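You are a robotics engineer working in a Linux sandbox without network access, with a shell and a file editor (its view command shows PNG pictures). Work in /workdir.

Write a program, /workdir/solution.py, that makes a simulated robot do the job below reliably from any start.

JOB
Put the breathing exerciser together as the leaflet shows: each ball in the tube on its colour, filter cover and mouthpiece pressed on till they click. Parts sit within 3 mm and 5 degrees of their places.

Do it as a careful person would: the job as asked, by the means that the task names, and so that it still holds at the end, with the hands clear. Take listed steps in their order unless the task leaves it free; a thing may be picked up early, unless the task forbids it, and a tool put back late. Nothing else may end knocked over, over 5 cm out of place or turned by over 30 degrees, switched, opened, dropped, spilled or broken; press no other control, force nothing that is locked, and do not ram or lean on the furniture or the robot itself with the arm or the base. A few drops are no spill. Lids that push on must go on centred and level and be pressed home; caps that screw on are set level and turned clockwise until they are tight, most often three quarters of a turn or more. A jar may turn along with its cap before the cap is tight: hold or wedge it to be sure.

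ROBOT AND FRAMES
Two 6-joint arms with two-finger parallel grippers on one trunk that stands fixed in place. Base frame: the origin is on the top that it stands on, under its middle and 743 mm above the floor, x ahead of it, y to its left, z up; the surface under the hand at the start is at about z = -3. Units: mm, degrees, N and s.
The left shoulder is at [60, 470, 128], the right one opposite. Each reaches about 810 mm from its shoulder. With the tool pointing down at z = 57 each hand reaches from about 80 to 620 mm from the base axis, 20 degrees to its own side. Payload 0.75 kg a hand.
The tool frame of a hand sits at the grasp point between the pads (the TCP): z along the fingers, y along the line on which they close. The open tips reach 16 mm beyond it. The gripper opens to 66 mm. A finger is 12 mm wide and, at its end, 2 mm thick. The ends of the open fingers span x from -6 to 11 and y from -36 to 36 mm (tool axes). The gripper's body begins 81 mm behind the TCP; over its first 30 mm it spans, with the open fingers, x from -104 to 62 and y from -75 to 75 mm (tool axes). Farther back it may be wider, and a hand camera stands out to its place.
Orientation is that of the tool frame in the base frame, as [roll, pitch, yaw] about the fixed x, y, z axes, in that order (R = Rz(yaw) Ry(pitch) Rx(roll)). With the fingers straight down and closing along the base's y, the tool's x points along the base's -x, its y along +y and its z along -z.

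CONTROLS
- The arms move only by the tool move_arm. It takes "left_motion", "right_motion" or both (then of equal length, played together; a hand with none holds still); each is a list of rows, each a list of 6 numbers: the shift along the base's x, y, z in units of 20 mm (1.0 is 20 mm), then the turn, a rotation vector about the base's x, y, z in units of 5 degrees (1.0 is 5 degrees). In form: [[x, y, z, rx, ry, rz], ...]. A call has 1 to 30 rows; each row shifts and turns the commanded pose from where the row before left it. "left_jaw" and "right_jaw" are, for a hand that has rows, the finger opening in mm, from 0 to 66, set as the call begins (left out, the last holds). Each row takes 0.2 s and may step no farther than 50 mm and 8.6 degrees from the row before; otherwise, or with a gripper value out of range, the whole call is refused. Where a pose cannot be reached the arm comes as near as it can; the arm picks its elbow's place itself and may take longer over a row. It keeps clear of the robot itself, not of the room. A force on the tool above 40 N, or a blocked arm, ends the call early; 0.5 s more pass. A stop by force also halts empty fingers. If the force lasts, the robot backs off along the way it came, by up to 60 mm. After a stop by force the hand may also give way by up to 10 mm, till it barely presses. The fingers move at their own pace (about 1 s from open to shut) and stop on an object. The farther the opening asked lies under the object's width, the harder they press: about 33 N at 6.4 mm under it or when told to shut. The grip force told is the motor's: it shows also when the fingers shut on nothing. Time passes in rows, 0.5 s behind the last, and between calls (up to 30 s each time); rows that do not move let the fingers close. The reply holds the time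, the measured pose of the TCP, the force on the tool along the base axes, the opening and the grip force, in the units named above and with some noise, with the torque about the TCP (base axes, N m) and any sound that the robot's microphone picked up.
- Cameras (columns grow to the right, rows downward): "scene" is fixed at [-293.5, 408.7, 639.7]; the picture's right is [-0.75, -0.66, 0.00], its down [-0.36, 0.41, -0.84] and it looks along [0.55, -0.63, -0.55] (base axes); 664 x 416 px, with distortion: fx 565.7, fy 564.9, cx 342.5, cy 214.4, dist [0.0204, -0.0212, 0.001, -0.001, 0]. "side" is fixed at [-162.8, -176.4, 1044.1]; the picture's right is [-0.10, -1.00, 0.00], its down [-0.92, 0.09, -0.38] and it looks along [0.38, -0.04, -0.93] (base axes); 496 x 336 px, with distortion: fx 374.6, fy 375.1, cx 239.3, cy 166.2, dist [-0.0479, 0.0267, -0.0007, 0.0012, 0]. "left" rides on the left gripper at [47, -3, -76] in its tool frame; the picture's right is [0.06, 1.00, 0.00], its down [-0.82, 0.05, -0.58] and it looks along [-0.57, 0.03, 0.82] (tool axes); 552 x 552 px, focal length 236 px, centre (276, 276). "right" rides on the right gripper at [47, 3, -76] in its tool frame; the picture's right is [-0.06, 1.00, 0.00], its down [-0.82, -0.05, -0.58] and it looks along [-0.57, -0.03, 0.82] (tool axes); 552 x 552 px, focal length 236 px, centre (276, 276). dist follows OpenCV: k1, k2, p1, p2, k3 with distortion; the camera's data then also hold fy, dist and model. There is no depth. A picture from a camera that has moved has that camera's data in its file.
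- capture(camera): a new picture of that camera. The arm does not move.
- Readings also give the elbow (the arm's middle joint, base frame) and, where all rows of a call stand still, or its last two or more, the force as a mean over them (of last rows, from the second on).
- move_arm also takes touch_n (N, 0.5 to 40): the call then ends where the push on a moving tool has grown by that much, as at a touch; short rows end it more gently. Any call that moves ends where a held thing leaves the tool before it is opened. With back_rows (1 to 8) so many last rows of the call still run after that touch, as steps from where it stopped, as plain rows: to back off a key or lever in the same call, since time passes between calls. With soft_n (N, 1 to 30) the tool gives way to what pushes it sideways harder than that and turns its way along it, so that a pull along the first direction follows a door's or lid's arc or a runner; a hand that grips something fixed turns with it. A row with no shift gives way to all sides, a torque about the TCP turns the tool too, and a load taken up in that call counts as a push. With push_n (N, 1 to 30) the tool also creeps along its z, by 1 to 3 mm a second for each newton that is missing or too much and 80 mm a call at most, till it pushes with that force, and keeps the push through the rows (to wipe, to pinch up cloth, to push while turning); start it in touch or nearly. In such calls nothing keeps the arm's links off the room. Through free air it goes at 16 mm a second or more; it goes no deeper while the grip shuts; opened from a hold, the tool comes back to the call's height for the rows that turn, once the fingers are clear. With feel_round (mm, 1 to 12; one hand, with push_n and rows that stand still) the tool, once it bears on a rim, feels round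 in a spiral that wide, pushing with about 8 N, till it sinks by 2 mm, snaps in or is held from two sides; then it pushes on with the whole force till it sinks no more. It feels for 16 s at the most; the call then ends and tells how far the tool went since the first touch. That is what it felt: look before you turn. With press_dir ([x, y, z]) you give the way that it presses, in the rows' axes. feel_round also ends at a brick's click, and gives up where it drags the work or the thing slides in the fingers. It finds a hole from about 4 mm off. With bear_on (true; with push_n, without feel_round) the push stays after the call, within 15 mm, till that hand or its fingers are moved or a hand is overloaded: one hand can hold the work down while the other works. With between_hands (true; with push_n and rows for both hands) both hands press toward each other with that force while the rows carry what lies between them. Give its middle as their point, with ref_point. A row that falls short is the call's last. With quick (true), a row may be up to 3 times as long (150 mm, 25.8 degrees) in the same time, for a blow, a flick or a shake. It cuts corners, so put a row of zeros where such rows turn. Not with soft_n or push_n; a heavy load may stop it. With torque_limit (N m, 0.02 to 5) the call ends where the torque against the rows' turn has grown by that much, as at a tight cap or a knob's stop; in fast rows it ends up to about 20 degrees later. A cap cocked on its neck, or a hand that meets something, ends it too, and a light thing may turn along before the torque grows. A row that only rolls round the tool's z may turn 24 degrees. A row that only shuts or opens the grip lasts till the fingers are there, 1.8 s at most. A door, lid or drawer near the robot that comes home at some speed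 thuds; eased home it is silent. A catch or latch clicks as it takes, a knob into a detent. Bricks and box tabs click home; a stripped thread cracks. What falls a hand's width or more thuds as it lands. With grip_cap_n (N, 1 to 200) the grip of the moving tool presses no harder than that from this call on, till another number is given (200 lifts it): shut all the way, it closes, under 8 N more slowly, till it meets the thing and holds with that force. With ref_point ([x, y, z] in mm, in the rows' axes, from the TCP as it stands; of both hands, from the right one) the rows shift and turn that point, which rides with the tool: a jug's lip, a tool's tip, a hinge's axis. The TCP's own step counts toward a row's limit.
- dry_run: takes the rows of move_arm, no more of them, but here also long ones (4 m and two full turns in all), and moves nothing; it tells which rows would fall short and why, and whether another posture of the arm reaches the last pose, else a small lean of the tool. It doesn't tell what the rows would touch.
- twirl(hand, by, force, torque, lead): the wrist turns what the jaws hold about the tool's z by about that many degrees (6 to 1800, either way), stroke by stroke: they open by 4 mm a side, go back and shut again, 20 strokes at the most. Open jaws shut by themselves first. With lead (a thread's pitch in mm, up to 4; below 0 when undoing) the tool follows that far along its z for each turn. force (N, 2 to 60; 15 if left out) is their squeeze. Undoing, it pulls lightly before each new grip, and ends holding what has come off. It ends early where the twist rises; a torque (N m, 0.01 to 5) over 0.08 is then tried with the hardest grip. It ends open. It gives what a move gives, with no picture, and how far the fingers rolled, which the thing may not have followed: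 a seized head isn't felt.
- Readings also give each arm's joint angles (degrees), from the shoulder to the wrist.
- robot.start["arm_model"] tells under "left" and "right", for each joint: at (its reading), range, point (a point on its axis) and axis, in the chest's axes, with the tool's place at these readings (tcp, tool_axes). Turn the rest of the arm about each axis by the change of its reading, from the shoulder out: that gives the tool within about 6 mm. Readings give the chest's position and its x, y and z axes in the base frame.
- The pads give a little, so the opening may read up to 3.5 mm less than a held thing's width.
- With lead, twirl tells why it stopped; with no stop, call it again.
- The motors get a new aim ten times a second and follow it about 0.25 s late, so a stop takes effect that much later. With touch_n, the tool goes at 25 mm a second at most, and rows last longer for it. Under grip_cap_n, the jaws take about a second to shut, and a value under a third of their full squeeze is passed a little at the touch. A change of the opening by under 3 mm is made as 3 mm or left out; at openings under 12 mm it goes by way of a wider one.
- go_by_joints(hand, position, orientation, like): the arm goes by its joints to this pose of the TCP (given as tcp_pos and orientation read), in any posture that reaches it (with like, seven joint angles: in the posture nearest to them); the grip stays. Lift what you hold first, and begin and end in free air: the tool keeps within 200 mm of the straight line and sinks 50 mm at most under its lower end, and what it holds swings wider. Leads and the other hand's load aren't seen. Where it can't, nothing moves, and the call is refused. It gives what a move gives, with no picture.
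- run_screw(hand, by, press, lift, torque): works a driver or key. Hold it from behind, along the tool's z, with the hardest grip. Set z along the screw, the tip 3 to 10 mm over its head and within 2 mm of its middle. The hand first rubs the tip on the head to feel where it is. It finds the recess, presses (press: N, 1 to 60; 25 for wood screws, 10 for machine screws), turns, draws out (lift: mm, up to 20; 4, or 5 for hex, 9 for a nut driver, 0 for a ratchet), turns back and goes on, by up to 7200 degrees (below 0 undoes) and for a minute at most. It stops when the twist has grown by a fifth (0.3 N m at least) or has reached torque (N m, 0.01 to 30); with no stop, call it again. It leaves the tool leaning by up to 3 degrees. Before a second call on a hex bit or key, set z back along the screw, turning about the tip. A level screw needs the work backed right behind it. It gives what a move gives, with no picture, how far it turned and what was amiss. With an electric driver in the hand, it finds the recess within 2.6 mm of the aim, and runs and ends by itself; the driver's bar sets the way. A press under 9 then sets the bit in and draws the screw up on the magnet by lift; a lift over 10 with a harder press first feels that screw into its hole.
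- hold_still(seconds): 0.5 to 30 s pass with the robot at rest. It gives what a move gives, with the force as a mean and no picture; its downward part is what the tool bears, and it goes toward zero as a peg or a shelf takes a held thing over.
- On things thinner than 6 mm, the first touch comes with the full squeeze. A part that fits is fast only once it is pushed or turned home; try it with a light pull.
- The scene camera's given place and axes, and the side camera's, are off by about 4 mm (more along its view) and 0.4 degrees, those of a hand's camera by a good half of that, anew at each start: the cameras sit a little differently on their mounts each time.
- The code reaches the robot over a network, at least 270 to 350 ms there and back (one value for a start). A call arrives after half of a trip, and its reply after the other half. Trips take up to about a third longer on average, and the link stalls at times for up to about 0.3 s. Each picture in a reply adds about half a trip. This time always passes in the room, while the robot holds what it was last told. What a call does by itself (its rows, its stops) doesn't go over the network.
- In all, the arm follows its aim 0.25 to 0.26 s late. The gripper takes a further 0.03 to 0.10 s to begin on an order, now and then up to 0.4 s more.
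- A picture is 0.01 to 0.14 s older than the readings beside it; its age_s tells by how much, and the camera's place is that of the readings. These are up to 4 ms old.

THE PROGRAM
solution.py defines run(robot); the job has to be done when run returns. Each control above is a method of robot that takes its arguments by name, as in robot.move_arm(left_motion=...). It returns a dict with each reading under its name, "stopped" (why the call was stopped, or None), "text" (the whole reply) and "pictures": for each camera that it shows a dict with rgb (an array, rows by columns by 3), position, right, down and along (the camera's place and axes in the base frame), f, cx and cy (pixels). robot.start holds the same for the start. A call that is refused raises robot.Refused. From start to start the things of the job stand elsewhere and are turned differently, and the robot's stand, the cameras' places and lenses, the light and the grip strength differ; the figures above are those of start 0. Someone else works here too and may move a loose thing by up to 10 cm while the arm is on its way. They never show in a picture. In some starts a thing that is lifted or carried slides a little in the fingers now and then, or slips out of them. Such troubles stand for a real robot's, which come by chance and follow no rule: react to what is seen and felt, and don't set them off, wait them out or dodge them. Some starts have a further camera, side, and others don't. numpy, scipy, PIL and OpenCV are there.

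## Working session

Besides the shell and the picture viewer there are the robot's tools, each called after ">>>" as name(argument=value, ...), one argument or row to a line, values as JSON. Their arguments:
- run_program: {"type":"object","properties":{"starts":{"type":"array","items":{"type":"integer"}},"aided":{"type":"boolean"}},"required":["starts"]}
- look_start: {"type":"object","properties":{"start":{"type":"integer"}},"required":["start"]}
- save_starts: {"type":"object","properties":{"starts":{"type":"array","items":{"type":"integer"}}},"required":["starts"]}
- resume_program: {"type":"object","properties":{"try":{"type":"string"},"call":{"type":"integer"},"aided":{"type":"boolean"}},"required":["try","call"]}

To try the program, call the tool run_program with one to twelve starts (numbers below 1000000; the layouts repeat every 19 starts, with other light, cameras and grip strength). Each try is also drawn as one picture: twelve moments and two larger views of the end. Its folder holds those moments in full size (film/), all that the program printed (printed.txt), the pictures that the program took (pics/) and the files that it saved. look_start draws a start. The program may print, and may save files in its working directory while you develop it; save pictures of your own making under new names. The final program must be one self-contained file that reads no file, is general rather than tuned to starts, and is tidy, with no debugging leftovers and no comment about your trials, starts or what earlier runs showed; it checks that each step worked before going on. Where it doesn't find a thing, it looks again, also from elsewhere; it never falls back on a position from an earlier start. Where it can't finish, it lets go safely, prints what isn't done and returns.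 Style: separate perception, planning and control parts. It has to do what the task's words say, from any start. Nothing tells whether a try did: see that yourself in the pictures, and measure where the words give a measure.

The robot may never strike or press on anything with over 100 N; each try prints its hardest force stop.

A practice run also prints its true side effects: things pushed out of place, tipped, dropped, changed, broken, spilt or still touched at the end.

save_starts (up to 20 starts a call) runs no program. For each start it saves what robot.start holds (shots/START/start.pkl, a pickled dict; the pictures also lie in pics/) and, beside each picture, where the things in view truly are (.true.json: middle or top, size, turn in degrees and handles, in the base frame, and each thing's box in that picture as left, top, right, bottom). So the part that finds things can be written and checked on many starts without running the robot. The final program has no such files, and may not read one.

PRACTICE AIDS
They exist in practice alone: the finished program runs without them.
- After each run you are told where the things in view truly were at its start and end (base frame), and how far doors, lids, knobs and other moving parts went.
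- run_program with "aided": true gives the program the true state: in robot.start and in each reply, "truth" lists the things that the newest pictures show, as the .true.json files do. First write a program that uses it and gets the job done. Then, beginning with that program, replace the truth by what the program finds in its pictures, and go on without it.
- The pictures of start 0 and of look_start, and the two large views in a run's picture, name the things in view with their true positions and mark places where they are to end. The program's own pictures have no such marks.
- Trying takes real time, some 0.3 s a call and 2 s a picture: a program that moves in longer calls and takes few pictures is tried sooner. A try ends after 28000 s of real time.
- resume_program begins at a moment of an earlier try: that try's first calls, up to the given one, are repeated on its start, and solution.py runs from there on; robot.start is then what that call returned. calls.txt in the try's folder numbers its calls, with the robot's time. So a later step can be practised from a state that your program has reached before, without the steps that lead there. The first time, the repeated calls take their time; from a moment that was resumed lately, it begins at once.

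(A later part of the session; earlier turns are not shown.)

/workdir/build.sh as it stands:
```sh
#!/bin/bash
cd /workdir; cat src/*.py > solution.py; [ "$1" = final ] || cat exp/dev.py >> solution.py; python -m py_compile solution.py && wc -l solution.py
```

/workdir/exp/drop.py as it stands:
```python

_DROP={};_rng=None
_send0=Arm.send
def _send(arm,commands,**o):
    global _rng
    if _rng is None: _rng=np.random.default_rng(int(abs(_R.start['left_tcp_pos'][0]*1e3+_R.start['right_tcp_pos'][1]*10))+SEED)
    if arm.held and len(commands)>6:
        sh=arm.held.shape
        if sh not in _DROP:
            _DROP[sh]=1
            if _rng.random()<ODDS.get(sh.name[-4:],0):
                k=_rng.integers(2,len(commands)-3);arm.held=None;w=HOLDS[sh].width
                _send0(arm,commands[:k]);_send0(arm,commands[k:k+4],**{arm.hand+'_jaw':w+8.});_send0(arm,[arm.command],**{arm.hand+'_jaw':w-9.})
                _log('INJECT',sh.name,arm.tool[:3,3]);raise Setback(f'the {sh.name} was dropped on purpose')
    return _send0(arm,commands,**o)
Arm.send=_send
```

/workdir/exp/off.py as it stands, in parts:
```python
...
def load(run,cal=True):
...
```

```bash
cd /workdir; python - <<'E'
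import json,glob,pickle
for s in sorted(map(int,__import__('os').listdir('shots')),key=lambda s:(s%19,s)):
    if s%19 not in (0,7,10): continue
    T=json.load(open(f'shots/{s}/pics/000_scene.true.json'));T=T if isinstance(T,list) else T.get('things',T)
    b=[t for t in T if t['name']=='exerciser base']
    S=pickle.load(open(f'shots/{s}/start.pkl','rb'))
    print(s%19,s,[(t['centre'],t['yaw']) for t in b],S['left_tcp_pos'],S['right_tcp_pos'],list(S['pictures']))
E
```

```text
0 0 [([132.0, -222.0, 10.0], 131.0)] [287.8, 12.1, 207.3] [326.8, -360.0, 301.2] ['scene', 'right', 'left', 'side']
0 19 [([132.0, -222.0, 5.0], 131.0)] [288.1, -8.2, 202.6] [287.5, -304.2, 291.7] ['scene', 'right', 'left', 'side']
0 38 [([132.0, -222.0, 6.0], 131.0)] [394.6, 470.1, 202.8] [320.2, -337.0, 327.4] ['scene', 'right', 'left', 'side']
0 57 [([132.0, -222.0, 7.0], 131.0)] [351.6, 26.6, 206.2] [320.9, -367.0, 242.0] ['scene', 'right', 'left', 'side']
0 76 [([132.0, -222.0, 10.0], 131.0)] [394.5, 469.9, 202.9] [306.4, -285.2, 313.0] ['scene', 'right', 'left', 'side']
0 95 [([132.0, -222.0, 12.0], 131.0)] [287.6, 16.7, 210.0] [298.5, -293.4, 312.6] ['scene', 'right', 'left', 'side']
0 114 [([132.0, -222.0, 9.0], 131.0)] [287.4, 16.5, 207.5] [380.8, -339.7, 238.4] ['scene', 'right', 'left', 'side']
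0 133 [([132.0, -222.0, 5.0], 131.0)] [288.0, 12.4, 202.9] [356.6, -336.3, 301.4] ['scene', 'right', 'left', 'side']
0 152 [([132.0, -222.0, 8.0], 131.0)] [288.4, -13.5, 209.7] [305.2, -326.4, 260.9] ['scene', 'right', 'left', 'side']
0 171 [([132.0, -222.0, 11.0], 131.0)] [394.8, 469.9, 203.0] [297.5, -365.0, 332.7] ['scene', 'right', 'left', 'side']
0 190 [([132.0, -222.0, 8.0], 131.0)] [396.2, 469.9, 279.9] [350.3, -384.0, 285.1] ['scene', 'right', 'left', 'side']
0 209 [([132.0, -222.0, 10.0], 131.0)] [396.3, 469.7, 263.5] [339.9, -394.5, 268.7] ['scene', 'right', 'left', 'side']
0 228 [([132.0, -222.0, 5.0], 131.0)] [287.7, 14.3, 203.9] [438.5, -408.9, 225.6] ['scene', 'right', 'left', 'side']
0 247 [([132.0, -222.0, 7.0], 131.0)] [288.0, 13.1, 205.5] [286.9, -348.9, 307.7] ['scene', 'right', 'left', 'side']
7 7 [([218.0, -42.0, 10.0], -168.0)] [336.9, 104.7, 256.3] [370.6, -190.5, 209.5] ['scene', 'right', 'left', 'side']
7 26 [([239.0, 115.0, 12.0], -168.0)] [283.2, 308.3, 342.4] [351.4, -34.4, 209.8] ['scene', 'right', 'left', 'side']
7 45 [([239.0, 115.0, 13.0], -168.0)] [398.9, 444.7, 239.6] [287.3, -28.9, 211.1] ['scene', 'right', 'left', 'side']
7 64 [([239.0, 115.0, 13.0], -168.0)] [368.7, 416.0, 279.3] [288.8, 1.5, 210.1] ['scene', 'right', 'left', 'side']
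7 83 [([239.0, 115.0, 11.0], -168.0)] [365.9, 421.1, 265.9] [395.2, -470.7, 202.6] ['scene', 'right', 'left', 'side']
10 10 [([278.0, -96.0, 4.0], -88.0)] [330.9, 120.3, 202.2] [302.7, -181.8, 247.4] ['scene', 'right', 'left', 'side']
10 29 [([227.0, -48.0, 7.0], -88.0)] [368.7, 194.6, 205.5] [319.9, -148.0, 205.9] ['scene', 'right', 'left', 'side']
10 48 [([227.0, -48.0, 13.0], -88.0)] [323.9, 140.3, 267.3] [337.6, -100.6, 210.3] ['scene', 'right', 'left', 'side']
10 67 [([227.0, -48.0, 7.0], -88.0)] [308.6, 171.5, 253.4] [339.6, -93.5, 204.9] ['scene', 'right', 'left', 'side']
10 86 [([227.0, -48.0, 12.0], -88.0)] [302.1, 183.5, 293.7] [317.4, -153.1, 211.1] ['scene', 'right', 'left', 'side']
```

>>> save_starts(
  starts=[20,21,22,23,24,25,27,28,30,31,32,33,34,35,36,37,39,40,41,42],
)

```text
shots/20: start.pkl, pics/000_scene.true.json, pics/000_right.true.json, pics/000_left.true.json, pics/000_side.true.json
shots/21: start.pkl, pics/000_scene.true.json, pics/000_right.true.json, pics/000_left.true.json, pics/000_side.true.json
shots/22: start.pkl, pics/000_scene.true.json, pics/000_right.true.json, pics/000_left.true.json, pics/000_side.true.json
shots/23: start.pkl, pics/000_scene.true.json, pics/000_right.true.json, pics/000_left.true.json, pics/000_side.true.json
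shots/24: start.pkl, pics/000_scene.true.json, pics/000_right.true.json, pics/000_left.true.json, pics/000_side.true.json
shots/25: start.pkl, pics/000_scene.true.json, pics/000_right.true.json, pics/000_left.true.json, pics/000_side.true.json
shots/27: start.pkl, pics/000_scene.true.json, pics/000_right.true.json, pics/000_left.true.json, pics/000_side.true.json
shots/28: start.pkl, pics/000_scene.true.json, pics/000_right.true.json, pics/000_left.true.json, pics/000_side.true.json
shots/30: start.pkl, pics/000_scene.true.json, pics/000_right.true.json, pics/000_left.true.json, pics/000_side.true.json
shots/31: start.pkl, pics/000_scene.true.json, pics/000_right.true.json, pics/000_left.true.json, pics/000_side.true.json
shots/32: start.pkl, pics/000_scene.true.json, pics/000_right.true.json, pics/000_left.true.json, pics/000_side.true.json
shots/33: start.pkl, pics/000_scene.true.json, pics/000_right.true.json, pics/000_left.true.json, pics/000_side.true.json
shots/34: start.pkl, pics/000_scene.true.json, pics/000_right.true.json, pics/000_left.true.json, pics/000_side.true.json
shots/35: start.pkl, pics/000_scene.true.json, pics/000_right.true.json, pics/000_left.true.json, pics/000_side.true.json
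shots/36: start.pkl, pics/000_scene.true.json, pics/000_right.true.json, pics/000_left.true.json, pics/000_side.true.json
shots/37: start.pkl, pics/000_scene.true.json, pics/000_right.true.json, pics/000_left.true.json, pics/000_side.true.json
shots/39: start.pkl, pics/000_scene.true.json, pics/000_right.true.json, pics/000_left.true.json, pics/000_side.true.json
shots/40: start.pkl, pics/000_scene.true.json, pics/000_right.true.json, pics/000_left.true.json, pics/000_side.true.json
shots/41: start.pkl, pics/000_scene.true.json, pics/000_right.true.json, pics/000_left.true.json, pics/000_side.true.json
shots/42: start.pkl, pics/000_scene.true.json, pics/000_right.true.json, pics/000_left.true.json, pics/000_side.true.json
```

>>> save_starts(
  starts=[43,44,46,47,49,50,51,52,53,54,55,56,58,59,60,61,62,63,65,66],
)

```text
shots/43: start.pkl, pics/000_scene.true.json, pics/000_right.true.json, pics/000_left.true.json, pics/000_side.true.json
shots/44: start.pkl, pics/000_scene.true.json, pics/000_right.true.json, pics/000_left.true.json, pics/000_side.true.json
shots/46: start.pkl, pics/000_scene.true.json, pics/000_right.true.json, pics/000_left.true.json, pics/000_side.true.json
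shots/47: start.pkl, pics/000_scene.true.json, pics/000_right.true.json, pics/000_left.true.json, pics/000_side.true.json
shots/49: start.pkl, pics/000_scene.true.json, pics/000_right.true.json, pics/000_left.true.json, pics/000_side.true.json
shots/50: start.pkl, pics/000_scene.true.json, pics/000_right.true.json, pics/000_left.true.json, pics/000_side.true.json
shots/51: start.pkl, pics/000_scene.true.json, pics/000_right.true.json, pics/000_left.true.json, pics/000_side.true.json
shots/52: start.pkl, pics/000_scene.true.json, pics/000_right.true.json, pics/000_left.true.json, pics/000_side.true.json
shots/53: start.pkl, pics/000_scene.true.json, pics/000_right.true.json, pics/000_left.true.json, pics/000_side.true.json
shots/54: start.pkl, pics/000_scene.true.json, pics/000_right.true.json, pics/000_left.true.json, pics/000_side.true.json
shots/55: start.pkl, pics/000_scene.true.json, pics/000_right.true.json, pics/000_left.true.json, pics/000_side.true.json
shots/56: start.pkl, pics/000_scene.true.json, pics/000_right.true.json, pics/000_left.true.json, pics/000_side.true.json
shots/58: start.pkl, pics/000_scene.true.json, pics/000_right.true.json, pics/000_left.true.json, pics/000_side.true.json
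shots/59: start.pkl, pics/000_scene.true.json, pics/000_right.true.json, pics/000_left.true.json, pics/000_side.true.json
shots/60: start.pkl, pics/000_scene.true.json, pics/000_right.true.json, pics/000_left.true.json, pics/000_side.true.json
shots/61: start.pkl, pics/000_scene.true.json, pics/000_right.true.json, pics/000_left.true.json, pics/000_side.true.json
shots/62: start.pkl, pics/000_scene.true.json, pics/000_right.true.json, pics/000_left.true.json, pics/000_side.true.json
shots/63: start.pkl, pics/000_scene.true.json, pics/000_right.true.json, pics/000_left.true.json, pics/000_side.true.json
shots/65: start.pkl, pics/000_scene.true.json, pics/000_right.true.json, pics/000_left.true.json, pics/000_side.true.json
shots/66: start.pkl, pics/000_scene.true.json, pics/000_right.true.json, pics/000_left.true.json, pics/000_side.true.json
```

>>> save_starts(
  starts=[68,69,70,71,72,73,74,75,77,78,79,80,81,82,84,85,87,88,89,90],
)

```text
shots/68: start.pkl, pics/000_scene.true.json, pics/000_right.true.json, pics/000_left.true.json, pics/000_side.true.json
shots/69: start.pkl, pics/000_scene.true.json, pics/000_right.true.json, pics/000_left.true.json, pics/000_side.true.json
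shots/70: start.pkl, pics/000_scene.true.json, pics/000_right.true.json, pics/000_left.true.json, pics/000_side.true.json
shots/71: start.pkl, pics/000_scene.true.json, pics/000_right.true.json, pics/000_left.true.json, pics/000_side.true.json
shots/72: start.pkl, pics/000_scene.true.json, pics/000_right.true.json, pics/000_left.true.json, pics/000_side.true.json
shots/73: start.pkl, pics/000_scene.true.json, pics/000_right.true.json, pics/000_left.true.json, pics/000_side.true.json
shots/74: start.pkl, pics/000_scene.true.json, pics/000_right.true.json, pics/000_left.true.json, pics/000_side.true.json
shots/75: start.pkl, pics/000_scene.true.json, pics/000_right.true.json, pics/000_left.true.json, pics/000_side.true.json
shots/77: start.pkl, pics/000_scene.true.json, pics/000_right.true.json, pics/000_left.true.json, pics/000_side.true.json
shots/78: start.pkl, pics/000_scene.true.json, pics/000_right.true.json, pics/000_left.true.json, pics/000_side.true.json
shots/79: start.pkl, pics/000_scene.true.json, pics/000_right.true.json, pics/000_left.true.json, pics/000_side.true.json
shots/80: start.pkl, pics/000_scene.true.json, pics/000_right.true.json, pics/000_left.true.json, pics/000_side.true.json
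shots/81: start.pkl, pics/000_scene.true.json, pics/000_right.true.json, pics/000_left.true.json, pics/000_side.true.json
shots/82: start.pkl, pics/000_scene.true.json, pics/000_right.true.json, pics/000_left.true.json, pics/000_side.true.json
shots/84: start.pkl, pics/000_scene.true.json, pics/000_right.true.json, pics/000_left.true.json, pics/000_side.true.json
shots/85: start.pkl, pics/000_scene.true.json, pics/000_right.true.json, pics/000_left.true.json, pics/000_side.true.json
shots/87: start.pkl, pics/000_scene.true.json, pics/000_right.true.json, pics/000_left.true.json, pics/000_side.true.json
shots/88: start.pkl, pics/000_scene.true.json, pics/000_right.true.json, pics/000_left.true.json, pics/000_side.true.json
shots/89: start.pkl, pics/000_scene.true.json, pics/000_right.true.json, pics/000_left.true.json, pics/000_side.true.json
shots/90: start.pkl, pics/000_scene.true.json, pics/000_right.true.json, pics/000_left.true.json, pics/000_side.true.json
```

```bash
cd /workdir; cat > exp/variants.py <<'E'
import json,glob,pickle,os,numpy as np
V={};P=[]
for s in sorted(map(int,os.listdir('shots'))):
    b=None
    for f in glob.glob(f'shots/{s}/pics/*.true.json'):
        T=json.load(open(f));T=T if isinstance(T,list) else T.get('things',T)
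        for t in T:
            if t['name']=='exerciser base': b=tuple(map(int,t['centre'][:2]))
    S=pickle.load(open(f'shots/{s}/start.pkl','rb'));P.append(S['left_tcp_pos']+S['right_tcp_pos'])
    V.setdefault(s%19,{}).setdefault(b,[]).append(s)
for k,v in sorted(V.items()): print(k,v)
print(np.min(P,0),np.max(P,0))
E
python exp/variants.py
```

```text
0 {(132, -222): [0, 19, 38, 57, 76, 95, 114, 133, 152, 171, 190, 209, 228, 247]}
1 {(254, -63): [1, 20, 39, 58, 77]}
2 {(301, -96): [2, 21, 40, 59, 78]}
3 {(227, -155): [3, 22, 41, 60, 79]}
4 {(385, -65): [4, 23, 42, 61, 80]}
5 {(240, 79): [5, 24, 43, 62], (239, 79): [81]}
6 {(446, 5): [6, 25, 63], (404, 62): [44, 82]}
7 {(218, -42): [7], (239, 115): [26, 45, 64, 83]}
8 {(245, -44): [8, 27, 46, 65, 84]}
9 {(358, -60): [9, 28, 47, 66, 85]}
10 {(278, -96): [10], (227, -48): [29, 48, 67, 86]}
11 {(272, -34): [11, 30, 49, 68, 87]}
12 {(222, -45): [12, 50, 69, 88], (223, -45): [31]}
13 {(258, -107): [13, 32, 51, 70, 89]}
14 {(177, -57): [14, 33, 52, 71, 90]}
15 {(217, -51): [15, 34, 53, 72]}
16 {(254, 40): [16, 35, 54, 73]}
17 {(212, -194): [17, 36, 55, 74]}
18 {(187, -12): [18, 37, 56, 75]}
[ 283.2  -13.5  200.6  262.9 -725.1  192.6] [414.7 470.1 342.4 438.5   1.5 332.7]
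```

```bash
cd /workdir; python - <<'E'
import pickle,os
for s in sorted(map(int,os.listdir('shots'))):
    S=pickle.load(open(f'shots/{s}/start.pkl','rb'))
    if S['right_tcp_pos'][1]<-520 or 'side' not in S['pictures'] or S['left_tcp_pos'][1]-S['right_tcp_pos'][1]<270: print(s,S['left_tcp_pos'],S['right_tcp_pos'],S['right_orientation'],list(S['pictures']))
E
./build.sh; cat exp/drop.py >> solution.py; echo "SEED=0;ODDS=dict(tube=.4,ball=.2,idge=.4,lter=.4,over=.4,iece=.4)" >> solution.py; python -c "import solution"
```

```text
6 [331.9, 117.0, 208.2] [332.7, -116.9, 233.4] [-179.3, -0.5, -179.8] ['scene', 'right', 'left', 'side']
9 [380.2, 171.0, 211.9] [271.4, -98.4, 270.2] [-179.3, -0.5, -179.7] ['scene', 'right', 'left', 'side']
13 [340.7, 88.0, 210.4] [303.4, -180.2, 274.8] [-179.4, -0.5, -179.9] ['scene', 'right', 'left', 'side']
16 [306.6, 174.5, 235.9] [272.3, -93.8, 206.1] [-179.1, -0.5, -179.6] ['scene', 'right', 'left', 'side']
22 [349.5, 39.9, 207.0] [278.2, -218.4, 297.3] [-179.4, -0.5, -179.8] ['scene', 'right', 'left', 'side']
24 [299.6, 187.9, 293.7] [344.4, -76.9, 207.3] [-179.2, -0.6, -179.8] ['scene', 'right', 'left', 'side']
28 [338.6, 97.8, 256.0] [317.1, -154.6, 208.9] [-179.3, -0.5, -179.8] ['scene', 'right', 'left', 'side']
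30 [348.0, 56.1, 204.8] [366.3, -199.3, 206.6] [-179.4, -0.6, -179.8] ['scene', 'right', 'left', 'side']
31 [329.2, 125.0, 203.2] [267.1, -108.6, 203.6] [-179.2, -0.4, -179.8] ['scene', 'right', 'left', 'side']
37 [365.9, 199.7, 209.8] [345.1, -69.1, 207.9] [-179.1, -0.7, -179.7] ['scene', 'right', 'left', 'side']
40 [325.2, 135.9, 209.9] [325.7, -133.6, 210.0] [-179.4, -0.6, -179.7] ['scene', 'right', 'left', 'side']
44 [305.9, 176.2, 255.4] [285.5, -40.7, 224.4] [-179.1, -0.5, -179.7] ['scene', 'right', 'left', 'side']
46 [382.6, 164.4, 207.4] [273.0, -92.3, 265.2] [-179.4, -0.6, -179.6] ['scene', 'right', 'left', 'side']
47 [336.4, 103.2, 207.9] [326.5, -134.1, 236.4] [-179.3, -0.6, -179.8] ['scene', 'right', 'left', 'side']
48 [323.9, 140.3, 267.3] [337.6, -100.6, 210.3] [-179.2, -0.6, -179.8] ['scene', 'right', 'left', 'side']
59 [339.4, 94.1, 203.5] [266.5, -109.5, 203.8] [-179.2, -0.6, -179.7] ['scene', 'right', 'left', 'side']
62 [294.2, 196.2, 299.4] [284.2, -50.9, 229.7] [-179.1, -0.4, -179.9] ['scene', 'right', 'left', 'side']
63 [326.1, 133.5, 209.6] [336.0, -106.1, 209.8] [-179.3, -0.4, -179.8] ['scene', 'right', 'left', 'side']
67 [308.6, 171.5, 253.4] [339.6, -93.5, 204.9] [-179.2, -0.6, -179.8] ['scene', 'right', 'left', 'side']
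69 [336.0, 104.7, 203.9] [328.2, -129.9, 242.9] [-179.3, -0.5, -179.8] ['scene', 'right', 'left', 'side']
72 [348.9, 48.7, 208.0] [291.4, -199.2, 266.6] [-179.3, -0.5, -179.8] ['scene', 'right', 'left', 'side']
74 [351.3, 34.5, 206.4] [273.6, -224.3, 311.0] [-179.3, -0.5, -179.9] ['scene', 'right', 'left', 'side']
77 [349.6, 41.5, 205.9] [303.2, -181.8, 267.6] [-179.2, -0.5, -179.8] ['scene', 'right', 'left', 'side']
80 [322.0, 145.0, 274.1] [318.1, -725.1, 192.6] [179.0, -1.2, 179.8] ['scene', 'right', 'left', 'side']
89 [342.6, 82.0, 208.8] [309.5, -169.0, 254.6] [-179.4, -0.5, -179.8] ['scene', 'right', 'left', 'side']
90 [343.6, 78.4, 238.7] [316.8, -155.8, 238.4] [-179.3, -0.6, -179.8] ['scene', 'right', 'left', 'side']
2357 solution.py
```

>>> run_program(
  starts=[3800,44,26,22,24,25,33,35,36,37],
  aided=true,
)

```text
start 3800: the program ran to its end; ended at 1186 s after 700 calls; force stops 0; side effects: none; picture: runs/025_start3800/film.png
truly, at the start (base frame, mm): exerciser base middle [132.0, -222.0, 5.0], turned 131.0 degrees; clear tube middle [210.0, 105.0, 42.0], turned -156.0 degrees; red ball middle [332.0, -147.0, 2.0], turned -120.0 degrees; clear tube middle [381.0, -153.0, 6.0], turned 3.0 degrees; yellow ball middle [182.0, -21.0, 2.0], turned 44.0 degrees; clear tube middle [313.0, 77.0, 42.0], turned -33.0 degrees; green ball middle [501.0, 13.0, 2.0], turned -59.0 degrees; top bridge middle [219.0, -582.0, 3.0], turned -84.0 degrees; filter middle [274.0, -82.0, 4.0], turned -135.0 degrees; filter cover middle [304.0, -381.0, 14.0], turned 62.0 degrees; mouthpiece middle [341.0, -196.0, 5.0], turned 35.0 degrees; exerciser leaflet middle [544.0, -262.0, 124.0], turned -102.0 degrees; pot of basil middle [659.0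, 262.0, 117.0], turned -90.0 degrees
truly, at the end (base frame, mm): exerciser base middle [11.0, -213.0, 5.0], turned 29.0 degrees; clear tube middle [20.0, -200.0, 54.0], turned 97.0 degrees; red ball middle [-60.0, -244.0, 14.0], turned 157.0 degrees; clear tube middle [-19.0, -221.0, 54.0], turned 69.0 degrees; yellow ball middle [-21.0, -222.0, 14.0], turned -4.0 degrees; clear tube middle [-59.0, -243.0, 54.0], turned -130.0 degrees; green ball middle [18.0, -200.0, 14.0], turned -47.0 degrees; top bridge middle [-19.0, -221.0, 105.0], turned 29.0 degrees; filter middle [75.0, -169.0, 16.0], turned 87.0 degrees; filter cover middle [75.0, -168.0, 26.0], turned -94.0 degrees; mouthpiece middle [76.0, -169.0, 58.0], turned 67.0 degrees; exerciser leaflet middle [544.0, -262.0, 124.0], turned -102.0 degrees
Looking again: the filter was dropped on purpose.
Looking again: the filter cover was dropped on purpose.
Looking again: the mouthpiece was dropped on purpose.
Looking again: the mouthpiece doesn't sit in its place.
Looking again: the mouthpiece isn't where it was.
Looking again: the base isn't where it was.
The exerciser is put together.

start 44: the program ran to its end; ended at 1265 s after 829 calls; force stops 0; side effects: none; picture: runs/025_start44/film.png
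truly, at the start (base frame, mm): exerciser base middle [404.0, 62.0, 5.0], turned 64.0 degrees; clear tube middle [221.0, 238.0, 42.0], turned -86.0 degrees; red ball middle [240.0, 412.0, 2.0], turned -49.0 degrees; clear tube middle [430.0, 458.0, 5.0], turned -9.0 degrees; yellow ball middle [250.0, 148.0, 2.0], turned 135.0 degrees; clear tube middle [587.0, 329.0, 42.0], turned 72.0 degrees; green ball middle [372.0, 222.0, 10.0], turned 116.0 degrees; top bridge middle [443.0, -272.0, 3.0], turned 100.0 degrees; filter middle [150.0, -347.0, 4.0], turned 84.0 degrees; filter cover middle [339.0, -241.0, 14.0], turned 159.0 degrees; mouthpiece middle [248.0, -120.0, 5.0], turned -59.0 degrees; drying board middle [432.0, 291.0, 3.0], turned -98.0 degrees; exerciser leaflet middle [592.0, 15.0, 124.0], turned -98.0 degrees
truly, at the end (base frame, mm): exerciser base middle [403.0, 66.0, 5.0], turned 63.0 degrees; clear tube middle [382.0, 43.0, 54.0], turned 166.0 degrees; red ball middle [361.0, 3.0, 14.0], turned -75.0 degrees; clear tube middle [361.0, 3.0, 54.0], turned 78.0 degrees; yellow ball middle [382.0, 43.0, 14.0], turned 99.0 degrees; clear tube middle [402.0, 83.0, 54.0], turned 30.0 degrees; green ball middle [402.0, 82.0, 14.0], turned 23.0 degrees; top bridge middle [382.0, 43.0, 105.0], turned 63.0 degrees; filter middle [431.0, 138.0, 16.0], turned 26.0 degrees; filter cover middle [431.0, 139.0, 26.0], turned 173.0 degrees; mouthpiece middle [431.0, 139.0, 57.0], turned -42.0 degrees; drying board middle [432.0, 291.0, 3.0], turned -98.0 degrees
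Looking again: the tube was dropped on purpose.
Looking again: the bridge was dropped on purpose.
Looking again: the mouthpiece was dropped on purpose.
The exerciser is put together.

start 26: the program ran to its end; ended at 1107 s after 656 calls; force stops 0; side effects: none; picture: runs/025_start26/film.png
truly, at the start (base frame, mm): exerciser base middle [239.0, 115.0, 12.0], turned -168.0 degrees; clear tube middle [276.0, 387.0, 57.0], turned -81.0 degrees; red ball middle [523.0, 483.0, 9.0], turned 18.0 degrees; clear tube middle [452.0, 452.0, 49.0], turned -130.0 degrees; yellow ball middle [389.0, 263.0, 9.0], turned 176.0 degrees; clear tube middle [390.0, 132.0, 49.0], turned -60.0 degrees; green ball middle [367.0, 206.0, 9.0], turned 27.0 degrees; top bridge middle [256.0, -304.0, 10.0], turned -3.0 degrees; filter middle [366.0, -86.0, 11.0], turned -35.0 degrees; filter cover middle [496.0, -141.0, 21.0], turned 105.0 degrees; mouthpiece middle [469.0, -70.0, 12.0], turned -97.0 degrees; exerciser leaflet middle [585.0, 157.0, 132.0], turned -79.0 degrees; drying board middle [277.0, 390.0, 10.0], turned -83.0 degrees
truly, at the end (base frame, mm): exerciser base middle [240.0, 115.0, 12.0], turned -168.0 degrees; clear tube middle [271.0, 113.0, 61.0], turned 101.0 degrees; red ball middle [315.0, 123.0, 21.0], turned 59.0 degrees; clear tube middle [315.0, 122.0, 61.0], turned 168.0 degrees; yellow ball middle [270.0, 113.0, 21.0], turned -94.0 degrees; clear tube middle [227.0, 104.0, 61.0], turned -78.0 degrees; green ball middle [227.0, 103.0, 21.0], turned 119.0 degrees; top bridge middle [272.0, 113.0, 112.0], turned 12.0 degrees; filter middle [166.0, 90.0, 23.0], turned 139.0 degrees; filter cover middle [165.0, 91.0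, 34.0], turned 66.0 degrees; mouthpiece middle [165.0, 91.0, 65.0], turned 87.0 degrees; drying board middle [277.0, 390.0, 10.0], turned -83.0 degrees; pot of basil middle [497.0, 681.0, 124.0], turned -67.0 degrees
Looking again: the tube was dropped on purpose.
Looking again: the green ball was dropped on purpose.
Looking again: the bridge slipped out.
Looking again: the filter was dropped on purpose.
Looking again: the mouthpiece was dropped on purpose.
The exerciser is put together.

start 22: the program ran to its end; ended at 942 s after 585 calls; force stops 0; side effects: none; picture: runs/025_start22/film.png
truly, at the start (base frame, mm): exerciser base middle [227.0, -155.0, 8.0], turned -37.0 degrees; clear tube middle [305.0, 342.0, 45.0], turned -98.0 degrees; red ball middle [433.0, -36.0, 5.0], turned -69.0 degrees; clear tube middle [364.0, 42.0, 45.0], turned -97.0 degrees; yellow ball middle [289.0, 221.0, 5.0], turned -5.0 degrees; clear tube middle [176.0, 138.0, 45.0], turned -87.0 degrees; green ball middle [382.0, 237.0, 13.0], turned 68.0 degrees; top bridge middle [446.0, -418.0, 6.0], turned 93.0 degrees; filter middle [366.0, -342.0, 7.0], turned -45.0 degrees; filter cover middle [297.0, -357.0, 17.0], turned -88.0 degrees; mouthpiece middle [99.0, -302.0, 9.0], turned -31.0 degrees; drying board middle [383.0, 177.0, 6.0], turned -92.0 degrees; exerciser leaflet middle [570.0, -73.0, 128.0], turned -91.0 degrees
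truly, at the end (base frame, mm): exerciser base middle [227.0, -156.0, 8.0], turned -36.0 degrees; clear tube middle [244.0, -158.0, 57.0], turned -166.0 degrees; red ball middle [171.0, -105.0, 17.0], turned 0.0 degrees; clear tube middle [208.0, -132.0, 57.0], turned 54.0 degrees; yellow ball middle [208.0, -131.0, 17.0], turned -69.0 degrees; clear tube middle [172.0, -105.0, 57.0], turned -99.0 degrees; green ball middle [245.0, -159.0, 17.0], turned 164.0 degrees; top bridge middle [208.0, -131.0, 108.0], turned -37.0 degrees; filter middle [295.0, -195.0, 19.0], turned 65.0 degrees; filter cover middle [295.0, -196.0, 30.0], turned -130.0 degrees; mouthpiece middle [295.0, -195.0, 61.0], turned -32.0 degrees; pot of basil middle [581.0, 467.0, 120.0], turned -79.0 degrees; drying board middle [384.0, 178.0, 6.0], turned -92.0 degrees
Looking again: the tube was dropped on purpose.
Looking again: the bridge was dropped on purpose.
The exerciser is put together.

start 24: the program ran to its end; ended at 691 s after 458 calls; force stops 0; side effects: none; picture: runs/025_start24/film.png
truly, at the start (base frame, mm): exerciser base middle [240.0, 79.0, 9.0], turned -140.0 degrees; clear tube middle [314.0, 293.0, 46.0], turned 29.0 degrees; red ball middle [257.0, 314.0, 6.0], turned 53.0 degrees; clear tube middle [496.0, 403.0, 54.0], turned 123.0 degrees; yellow ball middle [407.0, 89.0, 6.0], turned 105.0 degrees; clear tube middle [485.0, 321.0, 54.0], turned -151.0 degrees; green ball middle [459.0, 176.0, 6.0], turned -55.0 degrees; top bridge middle [299.0, -255.0, 7.0], turned -116.0 degrees; filter middle [427.0, 2.0, 8.0], turned 48.0 degrees; filter cover middle [373.0, -127.0, 18.0], turned 174.0 degrees; mouthpiece middle [176.0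, -259.0, 9.0], turned -89.0 degrees; exerciser leaflet middle [588.0, 44.0, 128.0], turned -95.0 degrees; drying board middle [432.0, 339.0, 7.0], turned -98.0 degrees
truly, at the end (base frame, mm): exerciser base middle [240.0, 79.0, 9.0], turned -140.0 degrees; clear tube middle [303.0, 121.0, 58.0], turned 7.0 degrees; red ball middle [304.0, 120.0, 18.0], turned -27.0 degrees; clear tube middle [234.0, 63.0, 58.0], turned 74.0 degrees; yellow ball middle [268.0, 92.0, 18.0], turned 14.0 degrees; clear tube middle [268.0, 92.0, 58.0], turned 62.0 degrees; green ball middle [234.0, 63.0, 18.0], turned -123.0 degrees; top bridge middle [269.0, 92.0, 109.0], turned -141.0 degrees; filter cover middle [185.0, 23.0, 30.0], turned -139.0 degrees; mouthpiece middle [184.0, 24.0, 62.0], turned -74.0 degrees; drying board middle [432.0, 339.0, 7.0], turned -98.0 degrees
The exerciser is put together.

start 25: the program ran to its end; ended at 1056 s after 628 calls; force stops 0; side effects: none; picture: runs/025_start25/film.png
truly, at the start (base frame, mm): exerciser base middle [446.0, 5.0, 6.0], turned 64.0 degrees; clear tube middle [263.0, 181.0, 43.0], turned -86.0 degrees; red ball middle [282.0, 355.0, 3.0], turned -49.0 degrees; clear tube middle [472.0, 401.0, 7.0], turned -9.0 degrees; yellow ball middle [292.0, 91.0, 3.0], turned 135.0 degrees; clear tube middle [629.0, 272.0, 43.0], turned 72.0 degrees; green ball middle [414.0, 166.0, 11.0], turned 116.0 degrees; top bridge middle [485.0, -329.0, 4.0], turned 100.0 degrees; filter middle [192.0, -403.0, 5.0], turned 84.0 degrees; filter cover middle [381.0, -297.0, 15.0], turned 159.0 degrees; mouthpiece middle [290.0, -177.0, 7.0], turned -59.0 degrees; drying board middle [474.0, 235.0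, 4.0], turned -98.0 degrees; exerciser leaflet middle [634.0, -42.0, 126.0], turned -98.0 degrees
truly, at the end (base frame, mm): exerciser base middle [446.0, 5.0, 6.0], turned 63.0 degrees; clear tube middle [445.0, 23.0, 55.0], turned -82.0 degrees; red ball middle [404.0, -58.0, 15.0], turned -107.0 degrees; clear tube middle [425.0, -18.0, 55.0], turned 111.0 degrees; yellow ball middle [424.0, -17.0, 15.0], turned 108.0 degrees; clear tube middle [405.0, -58.0, 55.0], turned 32.0 degrees; green ball middle [444.0, 23.0, 15.0], turned 43.0 degrees; top bridge middle [425.0, -17.0, 106.0], turned 64.0 degrees; filter middle [474.0, 78.0, 17.0], turned 78.0 degrees; filter cover middle [474.0, 78.0, 28.0], turned 105.0 degrees; mouthpiece middle [474.0, 78.0, 59.0], turned -117.0 degrees; drying board middle [474.0, 235.0, 4.0], turned -98.0 degrees
Looking again: the filter was dropped on purpose.
Looking again: the filter cover was dropped on purpose.
Looking again: the mouthpiece was dropped on purpose.
The exerciser is put together.

start 33: the program ran to its end; ended at 842 s after 520 calls; force stops 0; side effects: none; picture: runs/025_start33/film.png
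truly, at the start (base frame, mm): exerciser base middle [177.0, -57.0, 4.0], turned -172.0 degrees; clear tube middle [370.0, -57.0, 41.0], turned 125.0 degrees; red ball middle [562.0, 198.0, 1.0], turned 2.0 degrees; clear tube middle [358.0, 338.0, 41.0], turned 108.0 degrees; yellow ball middle [224.0, 228.0, 1.0], turned -34.0 degrees; clear tube middle [424.0, 349.0, 41.0], turned 29.0 degrees; green ball middle [418.0, 6.0, 1.0], turned -57.0 degrees; top bridge middle [352.0, -371.0, 2.0], turned -8.0 degrees; filter middle [440.0, -80.0, 3.0], turned -152.0 degrees; filter cover middle [312.0, -215.0, 13.0], turned -7.0 degrees; mouthpiece middle [340.0, -501.0, 5.0], turned -3.0 degrees; drying board middle [423.0, 165.0, 2.0], turned -94.0 degrees; exerciser leaflet middle [609.0, -84.0, 124.0], turned -94.0 degrees
truly, at the end (base frame, mm): exerciser base middle [178.0, -58.0, 4.0], turned -173.0 degrees; clear tube middle [164.0, -68.0, 53.0], turned 152.0 degrees; red ball middle [253.0, -57.0, 13.0], turned -8.0 degrees; clear tube middle [253.0, -57.0, 53.0], turned 34.0 degrees; yellow ball middle [209.0, -63.0, 13.0], turned -16.0 degrees; clear tube middle [209.0, -62.0, 53.0], turned 59.0 degrees; green ball middle [163.0, -68.0, 13.0], turned -114.0 degrees; top bridge middle [209.0, -62.0, 104.0], turned 7.0 degrees; filter middle [102.0, -76.0, 15.0], turned 170.0 degrees; filter cover middle [102.0, -76.0, 26.0], turned 4.0 degrees; mouthpiece middle [102.0, -76.0, 58.0], turned -131.0 degrees
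Looking again: the tube was dropped on purpose.
Looking again: the filter was dropped on purpose.
Looking again: the filter cover was dropped on purpose.
The exerciser is put together.

start 35: the program ran to its end; ended at 1260 s after 755 calls; force stops 0; side effects: none; picture: runs/025_start35/film.png
truly, at the start (base frame, mm): exerciser base middle [254.0, 40.0, 12.0], turned -180.0 degrees; clear tube middle [539.0, 403.0, 13.0], turned 166.0 degrees; red ball middle [491.0, 96.0, 9.0], turned 0.0 degrees; clear tube middle [298.0, 281.0, 49.0], turned -49.0 degrees; yellow ball middle [378.0, 119.0, 9.0], turned 121.0 degrees; clear tube middle [355.0, 280.0, 49.0], turned 122.0 degrees; green ball middle [342.0, 162.0, 9.0], turned 12.0 degrees; top bridge middle [269.0, -342.0, 10.0], turned 135.0 degrees; filter middle [262.0, -229.0, 11.0], turned -48.0 degrees; filter cover middle [106.0, -55.0, 21.0], turned 31.0 degrees; mouthpiece middle [347.0, -111.0, 12.0], turned -118.0 degrees; drying board middle [494.0, 251.0, 10.0], turned -104.0 degrees; exerciser leaflet middle [647.0, 60.0, 131.0], turned -103.0 degrees
truly, at the end (base frame, mm): exerciser base middle [255.0, 38.0, 12.0], turned -180.0 degrees; clear tube middle [330.0, 31.0, 61.0], turned 166.0 degrees; red ball middle [330.0, 30.0, 21.0], turned 112.0 degrees; clear tube middle [240.0, 30.0, 61.0], turned -69.0 degrees; yellow ball middle [286.0, 31.0, 21.0], turned 92.0 degrees; clear tube middle [285.0, 30.0, 61.0], turned -180.0 degrees; green ball middle [241.0, 31.0, 21.0], turned 31.0 degrees; top bridge middle [285.0, 30.0, 112.0], turned 0.0 degrees; filter middle [178.0, 30.0, 23.0], turned -88.0 degrees; filter cover middle [177.0, 30.0, 33.0],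 turned 134.0 degrees; mouthpiece middle [177.0, 30.0, 65.0], turned -11.0 degrees; drying board middle [494.0, 251.0, 10.0], turned -104.0 degrees
Looking again: the tube was dropped on purpose.
Looking again: the red ball was dropped on purpose.
Looking again: the green ball was dropped on purpose.
Looking again: the bridge was dropped on purpose.
Looking again: the filter cover was dropped on purpose.
Looking again: the mouthpiece was dropped on purpose.
Not done: the mouthpiece is pressed on, but no click was heard.

start 36: the program ran to its end; ended at 839 s after 535 calls; force stops 0; side effects: none; picture: runs/025_start36/film.png
truly, at the start (base frame, mm): exerciser base middle [212.0, -194.0, 11.0], turned -101.0 degrees; clear tube middle [331.0, -120.0, 48.0], turned -177.0 degrees; red ball middle [535.0, 154.0, 8.0], turned -112.0 degrees; clear tube middle [393.0, 76.0, 56.0], turned 161.0 degrees; yellow ball middle [454.0, -221.0, 8.0], turned -84.0 degrees; clear tube middle [174.0, -42.0, 48.0], turned -8.0 degrees; green ball middle [340.0, -61.0, 8.0], turned 11.0 degrees; top bridge middle [443.0, -445.0, 9.0], turned 50.0 degrees; filter middle [385.0, -103.0, 10.0], turned -27.0 degrees; filter cover middle [215.0, -389.0, 20.0], turned -10.0 degrees; mouthpiece middle [376.0, -319.0, 12.0], turned 113.0 degrees; drying board middle [371.0, 147.0, 9.0], turned -78.0 degrees; exerciser leaflet middle [596.0, -117.0, 131.0], turned -87.0 degrees
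truly, at the end (base frame, mm): exerciser base middle [211.0, -195.0, 11.0], turned -101.0 degrees; clear tube middle [216.0, -211.0, 60.0], turned -164.0 degrees; red ball middle [234.0, -122.0, 20.0], turned 163.0 degrees; clear tube middle [225.0, -167.0, 60.0], turned -180.0 degrees; yellow ball middle [225.0, -165.0, 20.0], turned -64.0 degrees; clear tube middle [233.0, -122.0, 60.0], turned -24.0 degrees; green ball middle [216.0, -210.0, 20.0], turned 45.0 degrees; top bridge middle [225.0, -166.0, 111.0], turned 79.0 degrees; filter middle [205.0, -273.0, 22.0], turned -9.0 degrees; filter cover middle [204.0, -273.0, 33.0], turned -80.0 degrees; mouthpiece middle [204.0, -272.0, 65.0], turned -71.0 degrees; pot of basil middle [573.0, 423.0, 123.0], turned -75.0 degrees
Looking again: the bridge was dropped on purpose.
The exerciser is put together.

start 37: the program ran to its end; ended at 3638 s after 1938 calls; force stops 0; side effects: none; picture: runs/025_start37/film.png
truly, at the start (base frame, mm): exerciser base middle [187.0, -12.0, 10.0], turned -131.0 degrees; clear tube middle [231.0, 314.0, 47.0], turned 107.0 degrees; red ball middle [472.0, -3.0, 7.0], turned -58.0 degrees; clear tube middle [354.0, 418.0, 47.0], turned 158.0 degrees; yellow ball middle [376.0, 282.0, 15.0], turned -59.0 degrees; clear tube middle [603.0, 320.0, 47.0], turned -15.0 degrees; green ball middle [537.0, 285.0, 7.0], turned -46.0 degrees; top bridge middle [521.0, -309.0, 8.0], turned 37.0 degrees; filter middle [343.0, 48.0, 9.0], turned 116.0 degrees; filter cover middle [359.0, -11.0, 19.0], turned 53.0 degrees; mouthpiece middle [376.0, -220.0, 11.0], turned 167.0 degrees; drying board middle [408.0, 247.0, 8.0], turned -88.0 degrees; exerciser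 leaflet middle [642.0, 16.0, 130.0], turned -87.0 degrees
truly, at the end (base frame, mm): exerciser base middle [187.0, -17.0, 10.0], turned -131.0 degrees; clear tube middle [183.0, -33.0, 59.0], turned 71.0 degrees; red ball middle [241.0, 34.0, 19.0], turned -147.0 degrees; clear tube middle [242.0, 35.0, 59.0], turned 97.0 degrees; yellow ball middle [211.0, 0.0, 19.0], turned -142.0 degrees; clear tube middle [212.0, 1.0, 59.0], turned -144.0 degrees; green ball middle [184.0, -32.0, 19.0], turned -87.0 degrees; top bridge middle [212.0, 1.0, 110.0], turned -131.0 degrees; filter middle [142.0, -81.0, 21.0], turned 45.0 degrees; filter cover middle [142.0, -81.0, 32.0], turned -26.0 degrees; mouthpiece middle [152.0, -375.0, 11.0], turned -24.0 degrees; drying board middle [408.0, 247.0, 8.0], turned -88.0 degrees; pot of basil middle [618.0, 556.0, 122.0], turned -75.0 degrees
Looking again: the bridge was dropped on purpose.
Looking again: the filter was dropped on purpose.
Looking again: the filter cover was dropped on purpose.
Not done: the mouthpiece isn't in its place.
```

```bash
cd /workdir; awk '/INJECT mouthpiece/{n=1} n' runs/025_start3800/dev.txt | grep -v "sink/press 0" | cut -c1-210 | head -90
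```

```text
[516   854] INJECT mouthpiece [  57.6 -200.9  137.8]
[516   854] SETBACK the mouthpiece was dropped on purpose
[517   855]   travel right [  57.6 -200.9  147.8] err [ 0.5 -0.5 -1.8 -0.3  0.1  0.2] 0.0s
[518   856]   gap 66 66.0 0.1
[519   861]   travel right [ 103.3 -214.3  202.4] err [ 0.7 -0.3 -0.5 -0.5  0.1  0.1] 0.1s
[521   865]   travel right [ 202.8 -383.9  268. ] err [ 1.6 -0.4 -1.6 -0.1  0.2  0.2] 0.0s
[523   868]   travel right [ 311.8 -227.7  199.6] err [-0.8 -0.6  0.1  0.1  0.2  0.1] 0.0s
[525   872]   travel right [159.7 -99.5 185.3] err [-0.9 -0.2  0.7 -0.1  0.   0.1] 0.0s
[527   875]   travel right [ 190.5 -228.5  262.9] err [ 0.9  0.2 -1.2 -0.3  0.3  0.1] 0.0s
[528   875] refresh 3.8s base[ 140.  -221.2   13. ]t0 drying board[414.2  18.5  10.3]t0 mouthpiece[ 162.  -197.6   25.3]t93
[528   875] PICK mouthpiece right cost 7.5 [ 162.  -197.6   25.3] -> [  82.6 -168.    65.3] tilt 33 80 held [39.2  0.  15.3]
[529   890]   travel right [ 206.6 -193.7   82.2] err [ 0.7 -1.4 -1.5  0.3  0.3  0.2] 0.0s
[530   891]   gap 39.0 38.9 0.0
[531   891]   fit mouthpiece  [ 162.8 -197.5   24.2] d [ 0.7  0.1 -1. ] [0.  0.  0.2] 0.92
[533   893]   fit mouthpiece  [ 162.2 -197.9   23.6] d [-0.6 -0.4 -0.6] [-0. -0. -0.] 0.90
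[536   897]   home_in 3 [ 0.1 -0.1 -0.6  0.1  0.1 -0. ]
[537   899]   gap 15 22.3 32.6
[539   901]   fit mouthpiece held [ 159.5 -200.7   52.6] d [-1.7 -2.3 -5.7] [-0.1 -0.1 -1.6] 0.84
[539   901]   fit mouthpiece held [ 158.7 -201.    51.2] d [-2.5 -2.6 -7.1] [ 0.3  0.4 -1.6] 0.93
[541   911]   travel right [ -16.7 -213.9  126.2] err [-0.3 -0.4 -1.8  0.   0.7  0. ] 0.9s
[542   911]   fit mouthpiece held [  -0.6 -210.3  108.7] d [ 0.2  0.1 -0.1] [-0.4  1.3  0.1] 0.99
[543   913]   travel right [ -26.7 -164.9  126.2] err [ 1.9 -0.2 -0.3 -0.1 -0.3 -0.2] 0.0s
[544   913]   fit mouthpiece held [  -9.1 -161.4  110.2] d [-0. -0. -0.] [-0.   0.2 -0. ] 0.98
[544   913]   fit exerciser  [ 139.8 -222.3   61.4] d [-0.4 -1.1 -0.6] [-0.1 -0.  -0.4] 0.82
[545   915]   travel right [  65.9 -172.3  115.8] err [-1.3  0.3 -0.7 -0.3 -0.3  0.2] 0.0s
[547   917]   fit mouthpiece held [  83.9 -169.6   90.8] d [0. 0. 0.] [-0.1 -0.2  0. ] 0.98
[547   917]   fit filter cover  [  83.5 -168.2   33.1] d [ 1.1  0.7 -0.4] [-0.1 -0.2 -0. ] 0.85
[547   917]   SPIGOT [1.1 0.7]
[549   919]   home_in 2 [ 0.4 -0.3  1.   0.   0.   0.1]
[557   929]     sink/press 3 [  83.1 -167.5   44.4] F [-0.1 -1.2 11.4] gap 21.9
[558   931]     sink/press 3 [  82.5 -167.3   42.4] F [ 0.8 -4.3 12.8] gap 20.7
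[559   933]     sink/press 3 [  81.7 -167.8   40.6] F [-2.2 -3.1 16.5] gap 20.2
[561   934]   fit mouthpiece held [  81.7 -167.9   66. ] d [-0.3 -0.4  0.8] [-0.8 -1.2 -0.3] 0.59
[561   934]   fit mouthpiece held [  85.4 -167.    68.9] d [3.4 0.5 3.7] [-2.1  4.2 -0.2] 0.99
[561   934]   PUSH mouthpiece True short 3.0 [0.7 0.6] 12
[562   937]     sink/press 3.5 [  65.6 -171.1   81.1] F [-1.4 -1.2  5.7] gap 20.2
[563   939]     sink/press 3.5 [  65.5 -171.    81.1] F [-0.6 -2.5 12. ] gap 20.1
[564   941]     sink/press 3.5 [  65.2 -170.9   80.1] F [-0.9 -5.6 17. ] gap 20.1
[565   943]     sink/press 3.5 [  64.1 -171.2   78.2] F [-2.9 -6.3 19.5] gap 19.7
[566   945]     sink/press 3.5 [  63.9 -171.1   76.4] F [-1.8 -6.  21.8] gap 19.6
[567   947]   TEXT ['stopped in row 4 (right hand): the held thing left the tool; the commanded pose is now the measured one']
[567   947] SETBACK a move ended early: stopped in row 4 (right hand): the held thing left the tool; the commanded pose is now the measured one
[568   948]   gap 39.0 38.6 0.0
[570   950]   fit exerciser  [ 140.6 -220.5   61.5] d [0.8 1.8 0.1] [-0.  -0.2 -1.3] 0.77
[570   950]   fit mouthpiece  [  86.9 -165.1   69. ] d [2.3 0.6 4.6] [ 0.  -4.2  0.1] 0.81
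[570   950]   SEEN mouthpiece [ 4.2  0.6  4.7  0.  -4.2  0.1]
[570   950]   HOME mouthpiece False
[571   956]   travel right [  84.9 -188.2  202.4] err [ 1.  -1.3 -0.9 -0.4 -0.2  0. ] 0.1s
[573   960]   travel right [ 293.3 -201.6  199.6] err [ 1.9 -1.9 -1.7 -0.2 -0.  -0.1] 0.0s
[575   963]   travel right [ 184.4 -357.8  268. ] err [ 1.  -0.1 -0.7  0.1  0.2  0.4] 0.0s
[577   967]   travel right [141.3 -73.4 185.3] err [-0.3 -0.5 -0.7 -0.2 -0.1 -0. ] 0.0s
[579   970]   travel right [ 172.  -202.4  262.9] err [-0.  -0.2 -1.5 -0.1 -0.1  0.3] 0.0s
[580   970]   SEEN mouthpiece [-0.7 -0.2  4.5 -1.8  5.4  0. ]
[580   970]   HOME mouthpiece False
[580   970]   SEEN mouthpiece [-0.7 -0.2  4.5 -1.8  5.4  0. ]
[580   970] SETBACK the mouthpiece doesn't sit in its place
[581   973]   travel right [ 172. -203.  271.] err [ 1.  -0.4 -0.7  0.1  0.  -0.2] 0.0s
[582   974]   gap 66 65.6 0.2
[583   975]   travel right [ 181.6 -229.8  199.4] err [-0.1  0.6  2.   0.   0.2  0.1] 0.0s
[585   978]   travel right [ 320.1 -389.6  265.1] err [ 1.5 -1.5 -2.8 -0.3  0.1  0.2] 0.0s
[587   983]   travel right [  88.3 -365.   349.7] err [ 1.8 -0.3 -1.6 -0.1 -0.   0. ] 0.0s
[589   987]   travel right [ 156.3 -100.6  252.8] err [-2.8  0.  -1.3 -0.3 -0.5  0.3] 0.0s
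[591   990]   travel right [ 296.6 -171.8  187.2] err [ 0.9 -0.3 -0.7 -0.4  0.1 -0. ] 0.0s
[592   990] refresh 1.2s base[ 141.8 -219.6   12.7]t0 drying board[414.1  18.3  10.5]t1 mouthpiece[  87.2 -164.5   69.2]t6
[592   990] PICK mouthpiece right cost 1.3 [  87.2 -164.5   69.2] -> [  85.4 -165.    64.6] tilt 16 20 held [-8.6  0.  42.8]
[593   998]   travel right [  68.6 -153.3  145.5] err [ 0.1 -1.2 -0.9  0.   0.2  0.2] 0.0s
[594   999]   gap 39.0 38.6 0.0
[595   999]   fit mouthpiece  [  87.2 -164.6   70.1] d [-0.  -0.1  0.9] [-0.   0.  -1.3] 0.83
[595   999] SETBACK the mouthpiece isn't where it was
[596  1001]   travel right [  68.7 -154.6  153.7] err [ 0.2  0.6 -1.2  0.  -0.1 -0.3] 0.0s
[597  1002]   gap 66 65.6 0.1
[598  1006]   travel right [  80.9 -184.2  202.4] err [-0.1 -0.7 -1.2 -0.2 -0.   0.5] 0.1s
[600  1009]   travel right [ 289.3 -197.5  199.6] err [ 0.8 -1.7 -1.2 -0.4 -0.4  0.2] 0.0s
[602  1012]   travel right [ 180.4 -353.8  268. ] err [ 1.5 -0.7 -0.7  0.1  0.4  0.3] 0.0s
[604  1017]   travel right [137.3 -69.3 185.3] err [-1.3 -0.6 -1.  -0.2 -0.   0.1] 0.0s
[606  1020]   travel right [ 168.  -198.4  262.9] err [ 1.1 -0.  -0.7 -0.1 -0.1  0. ] 0.0s
[607  1020] refresh 1.2s base[ 141.8 -219.5   13.2]t0 drying board[414.2  18.3  10.6]t1 mouthpiece[  87.4 -164.2   69.5]t6
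[607  1020] PICK mouthpiece right cost 1.9 [  87.4 -164.2   69.5] -> [  85.5 -164.9   65.1] tilt 13 10 held [10.   0.  44.5]
[608  1026]   travel right [ 100.5 -167.9  148.4] err [-0.2 -0.3 -1.  -0.  -0.2 -0. ] 0.0s
[609  1027]   gap 39.0 38.6 0.1
[610  1027]   fit mouthpiece  [  87.9 -164.3   70.2] d [ 0.5 -0.   0.7] [-0.   0.1 -1.5] 0.85
[612  1029]   fit mouthpiece  [  87.9 -164.5   69.9] d [-0.  -0.2 -0.3] [ 0.  -0.  -0.5] 0.86
[615  1033]   home_in 3 [-0.2 -0.3  1.  -0.2  0.1  0.2]
[616  1034]   gap 15 23.0 26.7
[618  1036]   fit mouthpiece held [  87.  -165.1   93.8] d [-1.1  0.8 -1.1] [ 1.7  1.1 -0.2] 0.84
[619  1043]   travel right [  86.7 -166.   122.8] err [ 0.3 -0.9 -2.6 -0.3  0.4  0.5] 0.1s
[620  1043]   fit mouthpiece held [  85.8 -165.5   97.3] d [ 0.1  0.3 -1.1] [ 0.1 -2.1  0. ] 0.57
[620  1043]   fit mouthpiece held [  88.5 -167.6   99. ] d [ 2.9 -1.8  0.7] [ -9.4 -14.6   0.2] 0.74
[620  1043]   fit exerciser  [ 139.5 -218.6   62.7] d [-2.4  0.8  0.5] [0.1 0.2 1.2] 0.41
[622  1046]   fit mouthpiece held [  84.6 -165.2   91. ] d [-0.1  0.   0.3] [ 0.1 -0.  -0.1] 0.78
```

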